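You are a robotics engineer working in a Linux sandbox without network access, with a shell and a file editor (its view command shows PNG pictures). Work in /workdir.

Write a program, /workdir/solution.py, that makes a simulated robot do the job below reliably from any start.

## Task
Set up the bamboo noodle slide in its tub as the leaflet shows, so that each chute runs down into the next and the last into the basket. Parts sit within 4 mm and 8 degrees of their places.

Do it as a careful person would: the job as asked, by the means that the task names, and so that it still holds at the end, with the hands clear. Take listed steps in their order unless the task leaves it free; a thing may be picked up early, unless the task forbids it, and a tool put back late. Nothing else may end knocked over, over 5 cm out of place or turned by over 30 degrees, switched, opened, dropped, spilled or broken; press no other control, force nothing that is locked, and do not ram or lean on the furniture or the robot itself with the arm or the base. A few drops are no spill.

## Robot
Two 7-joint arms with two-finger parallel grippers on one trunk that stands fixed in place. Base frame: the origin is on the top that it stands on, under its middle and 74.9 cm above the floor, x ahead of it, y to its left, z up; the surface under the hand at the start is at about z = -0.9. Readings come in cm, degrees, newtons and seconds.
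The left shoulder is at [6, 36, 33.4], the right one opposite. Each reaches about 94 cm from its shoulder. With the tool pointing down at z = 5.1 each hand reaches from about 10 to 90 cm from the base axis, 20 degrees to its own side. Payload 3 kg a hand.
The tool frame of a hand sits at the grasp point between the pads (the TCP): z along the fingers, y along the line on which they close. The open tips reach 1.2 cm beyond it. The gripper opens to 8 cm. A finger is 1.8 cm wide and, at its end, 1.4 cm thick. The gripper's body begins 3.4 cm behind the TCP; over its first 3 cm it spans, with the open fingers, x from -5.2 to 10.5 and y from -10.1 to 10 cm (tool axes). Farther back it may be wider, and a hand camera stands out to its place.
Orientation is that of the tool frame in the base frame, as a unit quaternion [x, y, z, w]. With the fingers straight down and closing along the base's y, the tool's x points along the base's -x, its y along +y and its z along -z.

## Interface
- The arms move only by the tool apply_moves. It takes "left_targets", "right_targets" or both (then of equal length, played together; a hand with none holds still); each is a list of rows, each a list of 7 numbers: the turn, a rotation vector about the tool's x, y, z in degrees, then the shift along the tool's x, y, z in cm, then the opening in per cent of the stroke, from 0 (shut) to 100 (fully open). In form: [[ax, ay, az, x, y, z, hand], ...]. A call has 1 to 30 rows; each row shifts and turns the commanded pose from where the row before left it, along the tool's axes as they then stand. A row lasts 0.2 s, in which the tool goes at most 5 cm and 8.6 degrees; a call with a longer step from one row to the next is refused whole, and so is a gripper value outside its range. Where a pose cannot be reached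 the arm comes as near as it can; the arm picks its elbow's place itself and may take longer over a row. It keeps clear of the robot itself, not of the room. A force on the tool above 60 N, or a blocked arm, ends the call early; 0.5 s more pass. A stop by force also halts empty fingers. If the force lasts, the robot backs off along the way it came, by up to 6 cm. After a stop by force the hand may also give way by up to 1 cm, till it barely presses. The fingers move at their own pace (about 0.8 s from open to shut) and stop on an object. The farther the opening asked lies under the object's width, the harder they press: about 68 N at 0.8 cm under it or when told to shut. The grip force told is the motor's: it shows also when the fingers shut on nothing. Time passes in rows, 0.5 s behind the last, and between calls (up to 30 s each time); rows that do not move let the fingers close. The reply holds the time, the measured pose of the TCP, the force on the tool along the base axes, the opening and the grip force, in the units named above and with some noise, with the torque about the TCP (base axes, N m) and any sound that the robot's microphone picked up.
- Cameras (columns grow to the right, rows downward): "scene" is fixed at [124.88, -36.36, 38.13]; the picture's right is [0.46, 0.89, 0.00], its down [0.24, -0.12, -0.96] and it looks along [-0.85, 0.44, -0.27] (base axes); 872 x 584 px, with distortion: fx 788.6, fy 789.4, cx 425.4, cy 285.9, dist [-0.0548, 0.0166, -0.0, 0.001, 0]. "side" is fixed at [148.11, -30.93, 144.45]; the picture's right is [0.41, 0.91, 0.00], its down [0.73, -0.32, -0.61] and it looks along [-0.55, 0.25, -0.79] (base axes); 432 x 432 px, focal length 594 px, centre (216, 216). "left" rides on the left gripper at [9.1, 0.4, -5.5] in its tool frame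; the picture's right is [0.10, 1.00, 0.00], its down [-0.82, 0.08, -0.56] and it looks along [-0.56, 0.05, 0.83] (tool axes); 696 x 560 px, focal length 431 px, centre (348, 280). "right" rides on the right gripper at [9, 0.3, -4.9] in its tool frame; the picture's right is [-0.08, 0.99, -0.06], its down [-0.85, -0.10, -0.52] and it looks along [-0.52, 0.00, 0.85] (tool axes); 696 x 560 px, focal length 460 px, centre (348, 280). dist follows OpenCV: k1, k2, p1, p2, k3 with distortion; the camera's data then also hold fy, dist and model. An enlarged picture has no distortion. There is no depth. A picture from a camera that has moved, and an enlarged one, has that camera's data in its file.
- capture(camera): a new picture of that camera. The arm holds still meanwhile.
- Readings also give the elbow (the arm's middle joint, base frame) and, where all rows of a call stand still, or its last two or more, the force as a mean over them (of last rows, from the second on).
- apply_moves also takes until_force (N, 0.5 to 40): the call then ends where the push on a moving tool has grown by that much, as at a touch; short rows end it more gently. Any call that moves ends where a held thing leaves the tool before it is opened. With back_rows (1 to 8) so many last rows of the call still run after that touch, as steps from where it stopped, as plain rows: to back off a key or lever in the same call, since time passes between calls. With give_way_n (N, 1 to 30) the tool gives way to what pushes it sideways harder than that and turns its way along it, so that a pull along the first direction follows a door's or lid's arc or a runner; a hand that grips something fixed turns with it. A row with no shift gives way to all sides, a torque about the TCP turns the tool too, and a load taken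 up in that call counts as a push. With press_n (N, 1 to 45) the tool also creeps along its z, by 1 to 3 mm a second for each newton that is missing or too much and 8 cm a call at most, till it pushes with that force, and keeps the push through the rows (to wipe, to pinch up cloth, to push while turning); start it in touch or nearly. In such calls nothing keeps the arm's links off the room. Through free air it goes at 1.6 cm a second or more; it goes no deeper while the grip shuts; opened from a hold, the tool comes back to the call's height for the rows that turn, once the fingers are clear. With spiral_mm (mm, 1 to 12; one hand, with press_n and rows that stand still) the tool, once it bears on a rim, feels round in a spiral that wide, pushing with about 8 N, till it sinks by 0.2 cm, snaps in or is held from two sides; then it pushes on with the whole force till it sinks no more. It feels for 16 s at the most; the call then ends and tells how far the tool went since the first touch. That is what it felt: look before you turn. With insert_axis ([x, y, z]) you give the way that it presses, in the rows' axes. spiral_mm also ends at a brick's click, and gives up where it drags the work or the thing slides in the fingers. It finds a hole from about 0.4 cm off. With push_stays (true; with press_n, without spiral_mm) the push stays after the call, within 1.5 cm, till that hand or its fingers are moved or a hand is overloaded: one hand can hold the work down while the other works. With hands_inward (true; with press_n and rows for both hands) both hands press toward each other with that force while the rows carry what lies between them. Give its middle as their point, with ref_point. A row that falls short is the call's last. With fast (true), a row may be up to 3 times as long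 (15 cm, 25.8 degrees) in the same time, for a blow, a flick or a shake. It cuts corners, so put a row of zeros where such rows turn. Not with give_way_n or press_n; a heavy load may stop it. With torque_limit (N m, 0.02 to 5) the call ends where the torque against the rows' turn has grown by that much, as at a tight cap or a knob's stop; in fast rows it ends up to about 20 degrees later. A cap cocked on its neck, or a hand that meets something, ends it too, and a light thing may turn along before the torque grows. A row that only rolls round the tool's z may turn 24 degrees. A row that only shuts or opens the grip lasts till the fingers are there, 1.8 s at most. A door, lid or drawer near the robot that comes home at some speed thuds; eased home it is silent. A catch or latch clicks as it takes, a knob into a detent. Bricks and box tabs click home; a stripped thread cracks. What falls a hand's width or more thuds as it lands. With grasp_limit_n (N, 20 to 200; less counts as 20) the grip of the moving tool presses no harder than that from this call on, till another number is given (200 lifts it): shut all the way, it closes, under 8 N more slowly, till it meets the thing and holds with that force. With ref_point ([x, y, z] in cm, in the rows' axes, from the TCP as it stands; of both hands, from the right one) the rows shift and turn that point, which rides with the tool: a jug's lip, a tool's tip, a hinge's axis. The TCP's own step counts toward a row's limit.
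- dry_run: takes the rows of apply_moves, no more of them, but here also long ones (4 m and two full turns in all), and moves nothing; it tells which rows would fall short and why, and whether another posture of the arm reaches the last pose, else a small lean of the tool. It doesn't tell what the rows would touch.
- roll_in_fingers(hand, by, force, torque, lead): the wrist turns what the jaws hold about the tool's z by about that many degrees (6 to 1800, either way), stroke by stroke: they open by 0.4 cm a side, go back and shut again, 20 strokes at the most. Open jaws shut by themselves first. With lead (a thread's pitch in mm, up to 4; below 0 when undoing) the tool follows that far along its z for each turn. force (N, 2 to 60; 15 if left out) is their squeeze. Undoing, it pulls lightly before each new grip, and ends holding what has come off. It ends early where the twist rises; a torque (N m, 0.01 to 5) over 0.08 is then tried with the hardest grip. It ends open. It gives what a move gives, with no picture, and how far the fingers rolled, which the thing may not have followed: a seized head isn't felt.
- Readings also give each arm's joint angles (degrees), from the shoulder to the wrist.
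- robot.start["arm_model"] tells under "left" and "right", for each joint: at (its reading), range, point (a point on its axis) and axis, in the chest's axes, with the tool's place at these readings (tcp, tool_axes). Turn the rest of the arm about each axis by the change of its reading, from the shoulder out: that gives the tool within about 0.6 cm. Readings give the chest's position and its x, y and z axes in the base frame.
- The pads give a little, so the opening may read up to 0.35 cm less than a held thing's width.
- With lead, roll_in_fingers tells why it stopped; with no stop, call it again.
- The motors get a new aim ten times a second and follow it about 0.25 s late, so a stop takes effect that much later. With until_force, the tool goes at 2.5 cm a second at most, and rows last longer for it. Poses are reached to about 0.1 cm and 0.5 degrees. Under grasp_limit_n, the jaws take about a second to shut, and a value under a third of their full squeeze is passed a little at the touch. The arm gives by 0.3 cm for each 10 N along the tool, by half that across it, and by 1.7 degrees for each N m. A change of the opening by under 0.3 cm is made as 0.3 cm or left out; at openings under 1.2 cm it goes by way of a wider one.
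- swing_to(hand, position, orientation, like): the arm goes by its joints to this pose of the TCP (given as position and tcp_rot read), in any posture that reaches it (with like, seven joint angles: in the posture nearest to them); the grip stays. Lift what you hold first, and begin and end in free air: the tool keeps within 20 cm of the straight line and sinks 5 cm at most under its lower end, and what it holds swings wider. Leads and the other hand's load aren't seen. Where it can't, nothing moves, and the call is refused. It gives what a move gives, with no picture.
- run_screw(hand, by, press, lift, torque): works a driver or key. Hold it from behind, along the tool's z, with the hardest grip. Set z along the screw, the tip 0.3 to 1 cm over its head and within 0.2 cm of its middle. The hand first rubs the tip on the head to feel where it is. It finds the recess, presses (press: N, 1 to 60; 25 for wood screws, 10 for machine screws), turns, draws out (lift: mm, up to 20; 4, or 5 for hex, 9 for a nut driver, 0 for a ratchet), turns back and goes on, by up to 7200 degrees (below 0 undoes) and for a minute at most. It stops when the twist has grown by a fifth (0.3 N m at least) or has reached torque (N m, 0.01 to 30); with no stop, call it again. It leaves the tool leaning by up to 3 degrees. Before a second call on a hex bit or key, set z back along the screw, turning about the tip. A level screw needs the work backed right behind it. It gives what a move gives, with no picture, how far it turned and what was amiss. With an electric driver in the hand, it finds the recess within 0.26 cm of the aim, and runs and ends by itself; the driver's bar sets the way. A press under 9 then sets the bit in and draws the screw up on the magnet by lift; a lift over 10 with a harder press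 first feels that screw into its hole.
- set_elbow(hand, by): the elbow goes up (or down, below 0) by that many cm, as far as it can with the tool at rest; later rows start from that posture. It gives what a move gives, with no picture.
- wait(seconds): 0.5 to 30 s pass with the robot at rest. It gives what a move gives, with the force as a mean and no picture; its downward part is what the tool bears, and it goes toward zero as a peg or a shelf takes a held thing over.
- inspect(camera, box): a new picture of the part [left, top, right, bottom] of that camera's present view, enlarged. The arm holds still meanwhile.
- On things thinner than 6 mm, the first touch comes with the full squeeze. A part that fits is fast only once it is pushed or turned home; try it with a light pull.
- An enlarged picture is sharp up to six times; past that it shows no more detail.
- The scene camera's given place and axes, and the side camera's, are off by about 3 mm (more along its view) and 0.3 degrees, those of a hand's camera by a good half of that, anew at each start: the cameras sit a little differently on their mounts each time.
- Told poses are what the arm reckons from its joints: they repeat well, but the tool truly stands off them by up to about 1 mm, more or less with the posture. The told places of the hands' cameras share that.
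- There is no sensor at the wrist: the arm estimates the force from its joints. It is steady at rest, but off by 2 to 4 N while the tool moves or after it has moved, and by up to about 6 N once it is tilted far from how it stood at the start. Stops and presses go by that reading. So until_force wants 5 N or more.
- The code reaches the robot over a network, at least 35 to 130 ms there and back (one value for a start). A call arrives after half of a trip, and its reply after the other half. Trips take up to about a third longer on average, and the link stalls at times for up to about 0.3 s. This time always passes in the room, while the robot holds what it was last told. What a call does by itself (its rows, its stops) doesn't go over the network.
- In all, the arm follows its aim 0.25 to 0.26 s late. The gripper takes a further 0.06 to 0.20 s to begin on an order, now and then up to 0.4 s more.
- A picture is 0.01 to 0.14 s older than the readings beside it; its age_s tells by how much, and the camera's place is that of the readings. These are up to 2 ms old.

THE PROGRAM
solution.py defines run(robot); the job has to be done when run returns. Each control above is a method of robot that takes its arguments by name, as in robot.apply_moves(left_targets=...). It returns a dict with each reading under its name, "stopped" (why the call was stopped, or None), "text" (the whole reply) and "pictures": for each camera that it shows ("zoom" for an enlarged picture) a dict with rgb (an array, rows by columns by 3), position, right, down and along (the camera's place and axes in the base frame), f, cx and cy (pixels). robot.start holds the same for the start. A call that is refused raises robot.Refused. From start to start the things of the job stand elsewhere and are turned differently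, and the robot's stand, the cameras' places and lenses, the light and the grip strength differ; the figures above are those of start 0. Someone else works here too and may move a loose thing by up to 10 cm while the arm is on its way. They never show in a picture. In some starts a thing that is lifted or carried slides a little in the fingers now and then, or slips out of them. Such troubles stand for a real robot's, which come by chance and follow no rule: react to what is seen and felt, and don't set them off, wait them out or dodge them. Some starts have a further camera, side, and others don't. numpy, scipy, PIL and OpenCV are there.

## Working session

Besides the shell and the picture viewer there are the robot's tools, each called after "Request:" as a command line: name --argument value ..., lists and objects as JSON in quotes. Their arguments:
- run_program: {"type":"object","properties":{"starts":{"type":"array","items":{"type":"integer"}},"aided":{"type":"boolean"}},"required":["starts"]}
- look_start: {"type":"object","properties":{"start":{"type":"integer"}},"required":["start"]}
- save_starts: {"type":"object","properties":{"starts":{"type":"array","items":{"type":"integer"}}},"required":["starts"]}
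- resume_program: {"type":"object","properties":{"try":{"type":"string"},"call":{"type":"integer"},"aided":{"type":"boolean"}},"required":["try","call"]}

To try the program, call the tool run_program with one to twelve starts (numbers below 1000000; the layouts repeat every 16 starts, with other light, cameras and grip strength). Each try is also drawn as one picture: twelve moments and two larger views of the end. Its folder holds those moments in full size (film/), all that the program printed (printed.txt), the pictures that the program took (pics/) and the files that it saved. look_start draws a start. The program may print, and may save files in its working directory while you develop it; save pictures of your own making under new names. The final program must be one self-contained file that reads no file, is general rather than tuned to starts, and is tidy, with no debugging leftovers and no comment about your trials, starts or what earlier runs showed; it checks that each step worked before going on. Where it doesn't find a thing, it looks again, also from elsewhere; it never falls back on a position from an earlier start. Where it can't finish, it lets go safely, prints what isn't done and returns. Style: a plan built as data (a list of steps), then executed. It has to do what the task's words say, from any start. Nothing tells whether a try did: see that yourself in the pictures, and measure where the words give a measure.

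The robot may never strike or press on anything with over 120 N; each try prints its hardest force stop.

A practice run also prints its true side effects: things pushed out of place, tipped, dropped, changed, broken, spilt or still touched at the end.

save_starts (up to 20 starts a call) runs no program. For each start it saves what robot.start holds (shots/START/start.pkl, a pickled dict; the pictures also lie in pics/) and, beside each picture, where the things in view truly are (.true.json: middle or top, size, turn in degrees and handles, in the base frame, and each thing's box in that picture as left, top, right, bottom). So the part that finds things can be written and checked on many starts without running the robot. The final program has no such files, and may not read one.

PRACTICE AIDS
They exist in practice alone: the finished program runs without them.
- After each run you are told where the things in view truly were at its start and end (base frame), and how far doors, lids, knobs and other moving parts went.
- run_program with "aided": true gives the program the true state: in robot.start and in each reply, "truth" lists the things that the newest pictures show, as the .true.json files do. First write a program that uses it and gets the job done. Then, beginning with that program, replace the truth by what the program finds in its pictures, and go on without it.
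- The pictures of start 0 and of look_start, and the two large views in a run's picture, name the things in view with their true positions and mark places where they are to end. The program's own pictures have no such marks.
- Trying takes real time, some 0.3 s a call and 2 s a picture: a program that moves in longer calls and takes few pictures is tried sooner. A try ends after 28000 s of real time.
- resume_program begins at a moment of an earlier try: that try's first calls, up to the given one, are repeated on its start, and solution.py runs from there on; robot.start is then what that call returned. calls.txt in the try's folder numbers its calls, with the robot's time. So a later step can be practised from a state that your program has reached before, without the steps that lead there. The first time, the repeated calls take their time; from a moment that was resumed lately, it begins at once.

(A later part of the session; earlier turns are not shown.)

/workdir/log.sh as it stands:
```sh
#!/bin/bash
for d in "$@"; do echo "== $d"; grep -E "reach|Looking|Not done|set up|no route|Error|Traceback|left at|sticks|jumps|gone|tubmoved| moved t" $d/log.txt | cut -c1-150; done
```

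Request:
run_program --starts '[32,33,34,36,37,38,39,40,41,42,44,45]'

```text
start 32: the program ran to its end; ended at 599 s after 333 calls; force stops 1, the hardest at 60 N; side effects: none; picture: runs/011_start32/film.png
truly, at the start (base frame, cm): noodle tub middle [44.0, 12.1, 0.6], turned 108.0 degrees; catch basket middle [60.2, -10.0, 1.8], turned 65.0 degrees; short bamboo post middle [60.7, -23.4, 2.9], turned 82.0 degrees; bamboo chute middle [49.3, 42.2, 2.7], turned 134.0 degrees; medium bamboo post middle [44.4, -8.7, 5.8], turned -104.0 degrees; bamboo chute middle [44.3, 37.5, 2.7], turned -55.0 degrees; tall bamboo post middle [52.0, -17.7, 8.6], turned -9.0 degrees; bamboo chute middle [30.1, 37.9, 2.7], turned 171.0 degrees; chute board middle [43.5, 39.7, -0.2], turned 114.0 degrees; bamboo post board middle [56.4, -13.9, -0.5], turned 111.0 degrees; noodle slide leaflet middle [20.2, -0.5, 12.3], turned 112.0 degrees
truly, at the end (base frame, cm): noodle tub middle [44.1, 12.1, 0.6], turned 107.0 degrees; catch basket middle [52.0, 6.6, 2.3], turned -175.0 degrees; short bamboo post middle [50.0, 16.1, 3.4], turned -163.0 degrees; bamboo chute middle [39.8, 18.5, 13.7], turned 17.0 degrees; medium bamboo post middle [39.9, 18.5, 6.2], turned -73.0 degrees; bamboo chute middle [37.5, 8.3, 19.5], turned 108.0 degrees; tall bamboo post middle [37.5, 8.4, 9.1], turned 20.0 degrees; bamboo chute middle [50.0, 16.2, 8.0], turned -73.0 degrees
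Looking again: stopped in row 5 (right hand): the held thing left the tool; the commanded pose is now the measured one.
The short post is let down where it is: stopped in row 12 (right hand): the force on the tool passed its limit at 60 N (the readings are from after the stop); the commanded pose is now the measured one.
The slide is set up.

start 33: the program ran to its end; ended at 493 s after 277 calls; force stops 0; side effects: none; picture: runs/011_start33/film.png
truly, at the start (base frame, cm): noodle tub middle [50.4, 5.3, 1.4], turned 72.0 degrees; catch basket middle [60.0, -26.8, 2.6], turned -63.0 degrees; short bamboo post middle [52.1, -30.8, 3.7], turned -127.0 degrees; bamboo chute middle [66.9, 31.5, 3.5], turned -123.0 degrees; medium bamboo post middle [45.7, -16.0, 6.5], turned 98.0 degrees; bamboo chute middle [60.4, 35.7, 3.5], turned -123.0 degrees; tall bamboo post middle [38.8, -25.1, 9.2], turned -90.0 degrees; bamboo chute middle [36.0, 32.6, 2.7], turned -4.0 degrees; bamboo post board middle [49.2, -23.3, 0.3], turned 69.0 degrees; chute board middle [60.3, 35.6, 0.7], turned 57.0 degrees
truly, at the end (base frame, cm): noodle tub middle [50.4, 5.3, 1.4], turned 72.0 degrees; catch basket middle [53.6, -3.4, 3.0], turned 55.0 degrees; short bamboo post middle [57.3, 5.1, 4.1], turned -108.0 degrees; bamboo chute middle [43.0, 6.1, 19.8], turned 72.0 degrees; medium bamboo post middle [50.7, 12.8, 6.9], turned -18.0 degrees; bamboo chute middle [50.6, 12.8, 14.2], turned -18.0 degrees; tall bamboo post middle [43.1, 6.2, 9.6], turned -109.0 degrees; bamboo chute middle [57.4, 5.2, 8.6], turned -108.0 degrees
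The slide is set up.

start 34: the program ran to its end; ended at 948 s after 496 calls; force stops 1, the hardest at 88 N; side effects: none; picture: runs/011_start34/film.png
truly, at the start (base frame, cm): noodle tub middle [50.1, 3.9, 1.4], turned 79.0 degrees; catch basket middle [53.6, -19.8, 2.8], turned 96.0 degrees; short bamboo post middle [44.8, -31.0, 3.9], turned 164.0 degrees; bamboo chute middle [66.0, 29.9, 3.6], turned -120.0 degrees; medium bamboo post middle [36.6, -23.9, 6.8], turned 64.0 degrees; bamboo chute middle [59.7, 36.9, 3.6], turned -123.0 degrees; tall bamboo post middle [38.4, -18.3, 9.7], turned -141.0 degrees; bamboo chute middle [38.0, 37.7, 2.8], turned 149.0 degrees; bamboo post board middle [48.0, -22.6, 0.3], turned 78.0 degrees; noodle slide leaflet middle [24.3, 7.6, 13.1], turned 81.0 degrees
truly, at the end (base frame, cm): noodle tub middle [50.1, 3.9, 1.4], turned 79.0 degrees; catch basket middle [54.5, -4.8, 3.1], turned -166.0 degrees; short bamboo post middle [57.4, 4.6, 4.2], turned 169.0 degrees; bamboo chute middle [57.5, 4.7, 9.0], turned -101.0 degrees; medium bamboo post middle [49.5, 11.7, 7.1], turned 78.0 degrees; bamboo chute middle [42.4, 3.8, 20.6], turned 79.0 degrees; tall bamboo post middle [42.4, 3.9, 10.0], turned -100.0 degrees; bamboo chute middle [49.3, 11.7, 14.8], turned -11.0 degrees
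Looking again: the basket is not between the fingers.
Looking again: stopped in row 7 (right hand): the held thing left the tool; the commanded pose is now the measured one.
The short post is let down where it is: stopped in row 14 (right hand): the force on the tool passed its limit at 88 N (the readings are from after the stop); the commanded pose is now the measured one.
Looking again: stopped in row 20 (left hand): the held thing left the tool; the commanded pose is now the measured one.
The slide is set up.

start 36: the program ran to its end; ended at 607 s after 329 calls; force stops 0; side effects: none; picture: runs/011_start36/film.png
truly, at the start (base frame, cm): noodle tub middle [50.3, 16.0, 0.9], turned 87.0 degrees; catch basket middle [61.2, -8.1, 2.1], turned 50.0 degrees; short bamboo post middle [50.5, -20.3, 3.1], turned 180.0 degrees; bamboo chute middle [60.2, 42.0, 2.9], turned 84.0 degrees; medium bamboo post middle [44.3, -12.5, 6.0], turned -38.0 degrees; bamboo chute middle [52.3, 43.9, 2.9], turned -102.0 degrees; tall bamboo post middle [42.7, -17.4, 8.8], turned -113.0 degrees; bamboo chute middle [35.3, 41.5, 2.2], turned -16.0 degrees; bamboo post board middle [51.7, -13.9, -0.3], turned 87.0 degrees; chute board middle [52.3, 43.8, 0.1], turned 78.0 degrees
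truly, at the end (base frame, cm): noodle tub middle [50.4, 16.0, 0.9], turned 87.0 degrees; catch basket middle [55.9, 8.3, 2.5], turned 76.0 degrees; short bamboo post middle [57.3, 17.7, 3.6], turned 177.0 degrees; bamboo chute middle [57.2, 17.8, 8.2], turned -93.0 degrees; medium bamboo post middle [48.7, 23.3, 6.4], turned 177.0 degrees; bamboo chute middle [48.6, 23.3, 13.8], turned -3.0 degrees; tall bamboo post middle [43.1, 14.9, 9.2], turned -93.0 degrees; bamboo chute middle [43.1, 14.8, 19.4], turned 87.0 degrees
Looking again: stopped in row 5 (right hand): the held thing left the tool; the commanded pose is now the measured one.
The slide is set up.

start 37: the program ran to its end; ended at 768 s after 403 calls; force stops 0; side effects: none; picture: runs/011_start37/film.png
truly, at the start (base frame, cm): noodle tub middle [49.3, 12.1, 0.9], turned 29.0 degrees; catch basket middle [61.6, -14.2, 2.1], turned 157.0 degrees; short bamboo post middle [41.2, -24.7, 3.2], turned 100.0 degrees; bamboo chute middle [52.6, 42.7, 2.9], turned -79.0 degrees; medium bamboo post middle [50.0, -10.1, 6.0], turned 60.0 degrees; bamboo chute middle [44.6, 39.0, 2.9], turned 97.0 degrees; tall bamboo post middle [44.1, -7.9, 8.9], turned 107.0 degrees; bamboo chute middle [34.3, 39.4, 2.9], turned -66.0 degrees; bamboo post board middle [52.9, -17.0, -0.3], turned 85.0 degrees; chute board middle [44.5, 41.1, 0.1], turned 101.0 degrees
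truly, at the end (base frame, cm): noodle tub middle [49.3, 12.1, 0.9], turned 29.0 degrees; catch basket middle [45.7, 3.4, 2.6], turned -166.0 degrees; short bamboo post middle [54.4, 7.1, 3.6], turned -151.0 degrees; bamboo chute middle [54.5, 7.2, 8.3], turned -151.0 degrees; medium bamboo post middle [54.7, 17.5, 6.4], turned 30.0 degrees; bamboo chute middle [54.6, 17.6, 13.9], turned -61.0 degrees; tall bamboo post middle [44.4, 17.8, 9.3], turned 119.0 degrees; bamboo chute middle [44.4, 17.7, 19.6], turned 29.0 degrees
Looking again: stopped in row 8 (right hand): the held thing left the tool; the commanded pose is now the measured one.
Looking again: stopped in row 12 (left hand): the held thing left the tool; the commanded pose is now the measured one.
The slide is set up.

start 38: the program ran to its end; ended at 478 s after 275 calls; force stops 0; side effects: none; picture: runs/011_start38/film.png
truly, at the start (base frame, cm): noodle tub middle [49.6, 13.6, 0.8], turned 92.0 degrees; catch basket middle [65.0, -14.8, 2.0], turned 35.0 degrees; short bamboo post middle [45.5, -28.3, 3.1], turned -123.0 degrees; bamboo chute middle [60.4, 41.9, 2.8], turned 88.0 degrees; medium bamboo post middle [44.0, -12.7, 6.0], turned 141.0 degrees; bamboo chute middle [49.4, 41.8, 2.8], turned -93.0 degrees; tall bamboo post middle [50.6, -10.5, 8.9], turned 78.0 degrees; bamboo chute middle [22.7, 39.2, 2.1], turned 158.0 degrees; bamboo post board middle [55.2, -17.8, -0.4], turned 102.0 degrees; chute board middle [51.8, 42.4, -0.1], turned 88.0 degrees
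truly, at the end (base frame, cm): noodle tub middle [49.6, 13.6, 0.8], turned 91.0 degrees; catch basket middle [55.7, 6.1, 2.4], turned 158.0 degrees; short bamboo post middle [56.6, 15.8, 3.5], turned -179.0 degrees; bamboo chute middle [56.6, 15.9, 8.3], turned -89.0 degrees; medium bamboo post middle [47.4, 21.0, 6.4], turned 2.0 degrees; bamboo chute middle [47.2, 21.0, 14.1], turned 1.0 degrees; tall bamboo post middle [42.2, 11.9, 9.3], turned 92.0 degrees; bamboo chute middle [42.1, 11.7, 19.9], turned 92.0 degrees
The slide is set up.

start 39: the program ran to its end; ended at 718 s after 412 calls; force stops 0; side effects: none; picture: runs/011_start39/film.png
truly, at the start (base frame, cm): noodle tub middle [50.8, 14.0, 1.1], turned 74.0 degrees; catch basket middle [57.6, -9.4, 2.3], turned 85.0 degrees; short bamboo post middle [49.5, -24.1, 3.5], turned -165.0 degrees; bamboo chute middle [64.7, 36.8, 3.2], turned -62.0 degrees; medium bamboo post middle [41.2, -18.4, 6.5], turned 115.0 degrees; bamboo chute middle [52.2, 41.3, 3.2], turned -100.0 degrees; tall bamboo post middle [45.2, -6.0, 9.5], turned -157.0 degrees; bamboo chute middle [40.4, 43.2, 2.4], turned 85.0 degrees; bamboo post board middle [53.3, -16.2, -0.2], turned 91.0 degrees; chute board middle [54.5, 41.1, 0.2], turned 68.0 degrees
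truly, at the end (base frame, cm): noodle tub middle [50.8, 14.0, 1.1], turned 74.0 degrees; catch basket middle [54.6, 4.7, 2.8], turned -37.0 degrees; short bamboo post middle [58.4, 14.0, 3.9], turned -16.0 degrees; bamboo chute middle [58.5, 14.1, 8.9], turned -106.0 degrees; medium bamboo post middle [50.9, 22.0, 7.0], turned -16.0 degrees; bamboo chute middle [50.8, 22.1, 14.9], turned -16.0 degrees; tall bamboo post middle [42.9, 14.6, 10.0], turned 164.0 degrees; bamboo chute middle [42.9, 14.5, 21.0], turned 74.0 degrees
Looking again: the short post doesn't go down into its place.
The slide is set up.

start 40: the program ran to its end; ended at 2530 s after 1144 calls; force stops 0; side effects: slide short post on the floor; picture: runs/011_start40/film.png
truly, at the start (base frame, cm): noodle tub middle [49.2, 1.2, 1.5], turned 112.0 degrees; catch basket middle [65.9, -23.0, 2.7], turned 23.0 degrees; short bamboo post middle [49.8, -39.5, 3.7], turned 8.0 degrees; bamboo chute middle [54.9, 34.2, 3.5], turned 122.0 degrees; medium bamboo post middle [50.4, -22.6, 6.5], turned 84.0 degrees; bamboo chute middle [45.3, 29.2, 3.5], turned 124.0 degrees; tall bamboo post middle [42.7, -26.5, 9.2], turned -61.0 degrees; bamboo chute middle [34.0, 27.4, 3.5], turned -158.0 degrees; noodle slide leaflet middle [22.3, -0.7, 13.3], turned 95.0 degrees; chute board middle [47.6, 29.8, 0.8], turned 122.0 degrees; bamboo post board middle [57.3, -27.6, 0.4], turned 121.0 degrees
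truly, at the end (base frame, cm): noodle tub middle [49.2, 1.2, 1.5], turned 112.0 degrees; catch basket middle [57.3, -3.3, 3.1], turned 83.0 degrees; short bamboo post middle [70.2, -24.0, -72.3], turned 114.0 degrees; bamboo chute middle [48.7, -29.3, 2.6], turned 109.0 degrees; medium bamboo post middle [44.7, 7.0, 6.9], turned -158.0 degrees; bamboo chute middle [64.6, -23.4, 3.5], turned 124.0 degrees; tall bamboo post middle [43.1, -2.8, 9.6], turned -67.0 degrees; bamboo chute middle [57.1, -27.6, 3.5], turned -67.0 degrees
Looking again: stopped in row 6 (right hand): the held thing left the tool; the commanded pose is now the measured one.
Looking again: stopped in row 26 (right hand): the held thing left the tool; the commanded pose is now the measured one.
Looking again: no hand can get at the short post.
Looking again: no hand can get at the short post.
Looking again: the medium post doesn't go down into its place.
The medium post is let down where it is: there is no free way for the medium post.
Looking again: stopped in row 7 (right hand): the held thing left the tool; the commanded pose is now the measured one.
Looking again: its part is not to be seen.
Looking again: stopped in row 30 (left hand): the held thing left the tool; the commanded pose is now the measured one.
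Looking again: its part is not to be seen.
Looking again: its part is not to be seen.
Looking again: its part is not to be seen.
GAVE UP

start 41: the program ran to its end; ended at 617 s after 337 calls; force stops 0; side effects: none; picture: runs/011_start41/film.png
truly, at the start (base frame, cm): noodle tub middle [49.2, -2.7, 1.5], turned 79.0 degrees; catch basket middle [54.2, -27.4, 2.7], turned -115.0 degrees; short bamboo post middle [41.6, -39.4, 3.9], turned -166.0 degrees; bamboo chute middle [66.7, 28.8, 3.7], turned 82.0 degrees; medium bamboo post middle [38.8, -19.2, 7.1], turned 135.0 degrees; bamboo chute middle [56.5, 24.3, 3.7], turned 90.0 degrees; tall bamboo post middle [35.6, -31.4, 10.2], turned -139.0 degrees; bamboo chute middle [46.8, 29.7, 3.7], turned -138.0 degrees; bamboo post board middle [46.5, -30.9, 0.2], turned 78.0 degrees; noodle slide leaflet middle [20.4, -4.5, 13.0], turned 74.0 degrees; chute board middle [56.5, 24.5, 0.5], turned 79.0 degrees
truly, at the end (base frame, cm): noodle tub middle [49.2, -2.7, 1.5], turned 79.0 degrees; catch basket middle [53.9, -11.9, 3.3], turned 7.0 degrees; short bamboo post middle [57.1, -1.9, 4.5], turned -101.0 degrees; bamboo chute middle [57.2, -1.7, 9.6], turned -101.0 degrees; medium bamboo post middle [48.6, 5.7, 7.6], turned -11.0 degrees; bamboo chute middle [48.5, 5.7, 15.8], turned -11.0 degrees; tall bamboo post middle [41.0, -2.7, 10.7], turned 168.0 degrees; bamboo chute middle [41.0, -2.8, 22.1], turned 79.0 degrees
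Looking again: the basket is not between the fingers.
The slide is set up.

start 42: the program ran to its end; ended at 671 s after 352 calls; force stops 0; side effects: none; picture: runs/011_start42/film.png
truly, at the start (base frame, cm): noodle tub middle [49.1, -4.2, 1.1], turned 87.0 degrees; catch basket middle [55.8, -26.7, 2.4], turned 95.0 degrees; short bamboo post middle [45.7, -39.6, 3.5], turned 167.0 degrees; bamboo chute middle [64.4, 28.7, 3.3], turned 83.0 degrees; medium bamboo post middle [45.9, -31.9, 6.4], turned -156.0 degrees; bamboo chute middle [57.3, 22.8, 3.3], turned 93.0 degrees; tall bamboo post middle [34.3, -29.6, 9.3], turned 10.0 degrees; bamboo chute middle [46.0, 27.1, 3.3], turned 86.0 degrees; bamboo post board middle [46.4, -32.4, 0.0], turned 88.0 degrees; noodle slide leaflet middle [23.3, 6.2, 12.8], turned 80.0 degrees; chute board middle [57.3, 22.9, 0.4], turned 93.0 degrees
truly, at the end (base frame, cm): noodle tub middle [49.2, -4.3, 1.1], turned 87.0 degrees; catch basket middle [54.8, -12.2, 2.8], turned -164.0 degrees; short bamboo post middle [56.2, -2.5, 3.9], turned -3.0 degrees; bamboo chute middle [56.2, -2.4, 8.6], turned -93.0 degrees; medium bamboo post middle [47.5, 3.3, 6.7], turned -93.0 degrees; bamboo chute middle [47.4, 3.3, 14.3], turned -2.0 degrees; tall bamboo post middle [41.6, -5.4, 9.6], turned -4.0 degrees; bamboo chute middle [41.7, -5.5, 20.1], turned 87.0 degrees
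Looking again: its part is not to be seen.
The slide is set up.

start 44: the program ran to its end; ended at 824 s after 474 calls; force stops 0; side effects: none; picture: runs/011_start44/film.png
truly, at the start (base frame, cm): noodle tub middle [44.9, 18.0, 0.9], turned 99.0 degrees; catch basket middle [62.2, -3.1, 2.2], turned 125.0 degrees; short bamboo post middle [68.1, -12.9, 3.3], turned 144.0 degrees; bamboo chute middle [52.2, 48.2, 3.0], turned -81.0 degrees; medium bamboo post middle [42.9, -1.0, 6.3], turned -4.0 degrees; bamboo chute middle [43.8, 46.6, 3.0], turned 100.0 degrees; tall bamboo post middle [54.4, -10.9, 9.2], turned 66.0 degrees; bamboo chute middle [33.9, 48.0, 3.0], turned -82.0 degrees; chute board middle [43.8, 46.7, 0.0], turned 99.0 degrees; bamboo post board middle [55.1, -8.3, -0.3], turned 99.0 degrees
truly, at the end (base frame, cm): noodle tub middle [44.9, 18.0, 0.9], turned 99.0 degrees; catch basket middle [52.2, 11.2, 2.6], turned -151.0 degrees; short bamboo post middle [51.6, 21.2, 3.7], turned -82.0 degrees; bamboo chute middle [41.4, 25.2, 14.5], turned 9.0 degrees; medium bamboo post middle [41.6, 25.2, 6.7], turned 99.0 degrees; bamboo chute middle [51.6, 21.3, 8.6], turned -82.0 degrees; tall bamboo post middle [37.6, 15.3, 9.6], turned 97.0 degrees; bamboo chute middle [37.6, 15.2, 20.5], turned 99.0 degrees
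Looking again: stopped in row 11 (left hand): the held thing left the tool; the commanded pose is now the measured one.
Looking again: the chute doesn't go down into its place.
The slide is set up.

start 45: the program ran to its end; ended at 655 s after 350 calls; force stops 0; side effects: none; picture: runs/011_start45/film.png
truly, at the start (base frame, cm): noodle tub middle [43.0, 15.4, 0.8], turned 108.0 degrees; catch basket middle [57.5, -8.5, 2.0], turned -23.0 degrees; short bamboo post middle [59.2, -16.8, 3.2], turned -86.0 degrees; bamboo chute middle [52.6, 44.5, 3.0], turned 79.0 degrees; medium bamboo post middle [37.6, -8.5, 6.1], turned 150.0 degrees; bamboo chute middle [39.0, 47.5, 3.0], turned 93.0 degrees; tall bamboo post middle [37.7, -15.1, 9.0], turned 84.0 degrees; bamboo chute middle [24.0, 47.7, 1.4], turned 136.0 degrees; bamboo post board middle [48.4, -11.9, -0.4], turned 103.0 degrees; noodle slide leaflet middle [17.8, 4.5, 12.5], turned 105.0 degrees
truly, at the end (base frame, cm): noodle tub middle [43.0, 15.5, 0.8], turned 108.0 degrees; catch basket middle [51.1, 10.1, 2.5], turned 35.0 degrees; short bamboo post middle [49.1, 19.7, 3.6], turned -72.0 degrees; bamboo chute middle [49.1, 19.8, 8.4], turned -72.0 degrees; medium bamboo post middle [38.7, 22.1, 6.6], turned -161.0 degrees; bamboo chute middle [38.6, 22.0, 14.3], turned 18.0 degrees; tall bamboo post middle [36.2, 11.8, 9.5], turned 108.0 degrees; bamboo chute middle [24.0, 47.7, 1.4], turned 136.0 degrees; chute board middle [40.7, 45.7, 0.0], turned 99.0 degrees
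Looking again: no hand can get at the chute.
Looking again: no hand can get at the chute.
Looking again: no hand can get at the chute.
GAVE UP
```

```bash
cd /workdir; ./log.sh runs/011_start40; grep -E "^         (short|medium|chute)|survey" runs/011_start40/log.txt | awk '/survey/{print;next} /short|medium/{print}' | cut -c1-90 | head -40; ls runs/011_start40/*.pkl
```

```text
== runs/011_start40
   reach right basket [ 66.1 -23.2   2.6] cost 3.6 grip 64 [2.6 3.  3.1] lean 20 open 2.2 
   left at [0.04 0.03 0.01] deg 0.5
   reach left tall [ 42.9 -26.6   9.1] cost 3.3 grip 0 [-0.   0.  14.6] lean 0 open 5.8 
   left at [ 0.01  0.02 -0.07] deg 1.1
   reach right medium [ 50.6 -22.7   6.4] cost 3.4 grip 0 [-0.  -0.   9.1] lean 0 open 5.8 
Looking again: stopped in row 6 (right hand): the held thing left the tool; the commanded pose is now the measured one.
   reach left medium [46.6  8.9  7. ] cost 3.2 grip 136 [-0.  -0.   9.1] lean 0 open 5.8 
      tub jumps [-0.04  0.23 -0.41] 0.6232923508088355 0.5687313802196824
   left at [ 0.   -0.03  0.09] deg 0.5
   reach right short [ 49.9 -39.6   3.7] cost 4.2 grip 244 [ 0.  -0.   3.6] lean 1 open 5.8 
Looking again: stopped in row 26 (right hand): the held thing left the tool; the commanded pose is now the measured one.
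Looking again: no hand can get at the short post.
Looking again: no hand can get at the short post.
   reach left medium [44.9  7.   7.2] cost 3.1 grip 520 [0.  0.  9.1] lean 0 open 5.8 
      tub jumps [-0.17  0.82 -0.52] 0.6624301299313506 0.6041283718275803
      tub jumps [ 0.32  0.15 -0.31] 0.6522543366304823 0.45846316488602673
      tub jumps [ 0.38  0.15 -0.27] 0.6419739066273357 0.45913265756406524
Looking again: the medium post doesn't go down into its place.
   reach right short [53.   9.8  2.7] cost 7.0 grip 349 [-0.2  0.   3.2] lean 1 open 4.4 STOPOVER
Looking again: stopped in row 7 (right hand): the held thing left the tool; the commanded pose is now the measured one.
Looking again: its part is not to be seen.
   reach left chute [55.  34.3  3.8] cost 4.3 grip 238 [ 2.  -0.   3.5] lean 8 open 6.2 STOPOVER
Looking again: stopped in row 30 (left hand): the held thing left the tool; the commanded pose is now the measured one.
   reach right chute [45.4 29.3  3.7] cost 5.0 grip 24 [-1.   0.   3.9] lean 7 open 6.2 STOPOVER
   left at [ 0.06 -0.04 -0.  ] deg 0.6
   reach right chute [34.3 27.4  3.5] cost 5.9 grip 88 [2.  0.  3.5] lean 7 open 6.2 STOPOVER
   sticks at 0.3250768218442217
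   left at [-0.31  0.17 -0.16] deg 0.9
   reach left medium [42.9 22.5  2.5] cost 10.2 grip 417 [-0.2 -0.1  6.7] lean 0 open 4.4 STOPOVER
   left at [-0.41  0.29  0.67] deg 49.7
   reach left medium [33.9 35.5  2.4] cost 14.8 grip 372 [-0.2 -0.2  9. ] lean 52 open 5.8 
      tub jumps [-0.11  0.42 -0.49] 0.6634950890364877 0.48935968307861266
      tub jumps [ 0.06  0.11 -0.36] 0.6553625791431311 0.5583615832890525
   left at [ 0.03 -0.   -0.01] deg 0.2
Looking again: its part is not to be seen.
Looking again: its part is not to be seen.
Looking again: its part is not to be seen.
      [1 survey t=90 cpu=41] tub 0.74 [49.48  1.13  1.4 ] yaw 112.1 tilt 0.0
         medium 0.72 [ 50.57 -22.75   6.39] yaw -8.0 tilt 0.2
         short 0.63 [ 49.94 -39.6    3.67] yaw 8.9 tilt 0.7
      [11 survey t=326 cpu=93] tub 0.74 [49.47  1.12  1.4 ] yaw 112.1 tilt 0.0
         short 0.60 [ 49.93 -39.58   3.71] yaw 5.6 tilt 0.9
         medium 0.51 [46.62  8.91  6.98] yaw 21.3 tilt 0.1
      [17 survey t=512 cpu=154] tub 0.74 [49.47  1.11  1.39] yaw 112.1 tilt 0.0
         short 0.62 [52.95  9.82  2.73] yaw -154.8 tilt 90.0
         medium 0.50 [44.9   6.97  7.2 ] yaw 24.7 tilt 0.3
      [18 survey t=617 cpu=217] tub 0.74 [49.47  1.1   1.45] yaw 112.0 tilt 0.0
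         short 0.56 [52.95  9.82  2.77] yaw -149.8 tilt 90.5
         medium 0.50 [44.91  6.95  7.11] yaw 23.6 tilt 0.3
      [19 survey t=725 cpu=277] tub 0.74 [49.48  1.12  1.37] yaw 112.1 tilt 0.0
         short 0.63 [52.96  9.83  2.72] yaw -158.1 tilt 89.8
         medium 0.51 [44.9   6.97  7.19] yaw 25.9 tilt 0.2
      [20 survey t=829 cpu=338] tub 0.74 [49.48  1.12  1.41] yaw 112.0 tilt 0.0
         short 0.59 [52.96  9.83  2.75] yaw -153.9 tilt 90.1
         medium 0.48 [44.9   6.95  7.11] yaw 24.0 tilt 0.3
      [21 survey t=937 cpu=395] tub 0.74 [49.48  1.12  1.39] yaw 112.1 tilt 0.0
         short 0.63 [52.96  9.81  2.73] yaw -151.3 tilt 90.2
         medium 0.49 [44.91  6.97  7.2 ] yaw 21.9 tilt 0.3
      [34 survey t=1140 cpu=457] tub 0.74 [49.48  1.12  1.4 ] yaw 112.1 tilt 0.0
         short 0.66 [52.95  9.83  2.71] yaw -165.7 tilt 89.4
         medium 0.58 [42.99 22.52  2.33] yaw 74.4 tilt 90.1
      [36 survey t=1281 cpu=540] tub 0.74 [49.49  1.12  1.39] yaw 112.1 tilt 0.0
         medium 0.53 [42.99 22.51  2.37] yaw 74.1 tilt 90.3
      [37 survey t=1385 cpu=604] tub 0.74 [49.49  1.11  1.44] yaw 112.1 tilt 0.0
         short 0.50 [40.23 23.23  2.65] yaw 72.6 tilt 90.0
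      [38 survey t=1493 cpu=651] tub 0.74 [49.48  1.11  1.41] yaw 112.1 tilt 0.0
         medium 0.53 [43.   22.51  2.35] yaw 74.1 tilt 90.2
      [39 survey t=1598 cpu=716] tub 0.74 [49.48  1.1   1.46] yaw 112.1 tilt 0.0
         medium 0.53 [42.97 22.52  2.4 ] yaw 74.5 tilt 90.0
      [41 survey t=1748 cpu=792] tub 0.74 [49.48  1.13  1.38] yaw 112.1 tilt 0.0
         medium 0.54 [42.97 22.53  2.39] yaw 74.6 tilt 90.0
      [42 survey t=1852 cpu=861] tub 0.74 [49.48  1.12  1.42] yaw 112.0 tilt 0.0
         medium 0.53 [42.93 22.53  2.53] yaw 74.2 tilt 90.1
      [60 survey t=2213 cpu=974] tub 0.74 [49.47  1.11  1.38] yaw 112.1 tilt 0.0
         medium 0.49 [44.93  6.95  7.02] yaw 23.0 tilt 0.2
      [61 survey t=2316 cpu=1021] tub 0.74 [49.47  1.1   1.41] yaw 112.0 tilt 0.0
         medium 0.52 [44.94  6.94  7.05] yaw 24.4 tilt 0.3
runs/011_start40/s011.pkl
runs/011_start40/s017.pkl
runs/011_start40/s018.pkl
```

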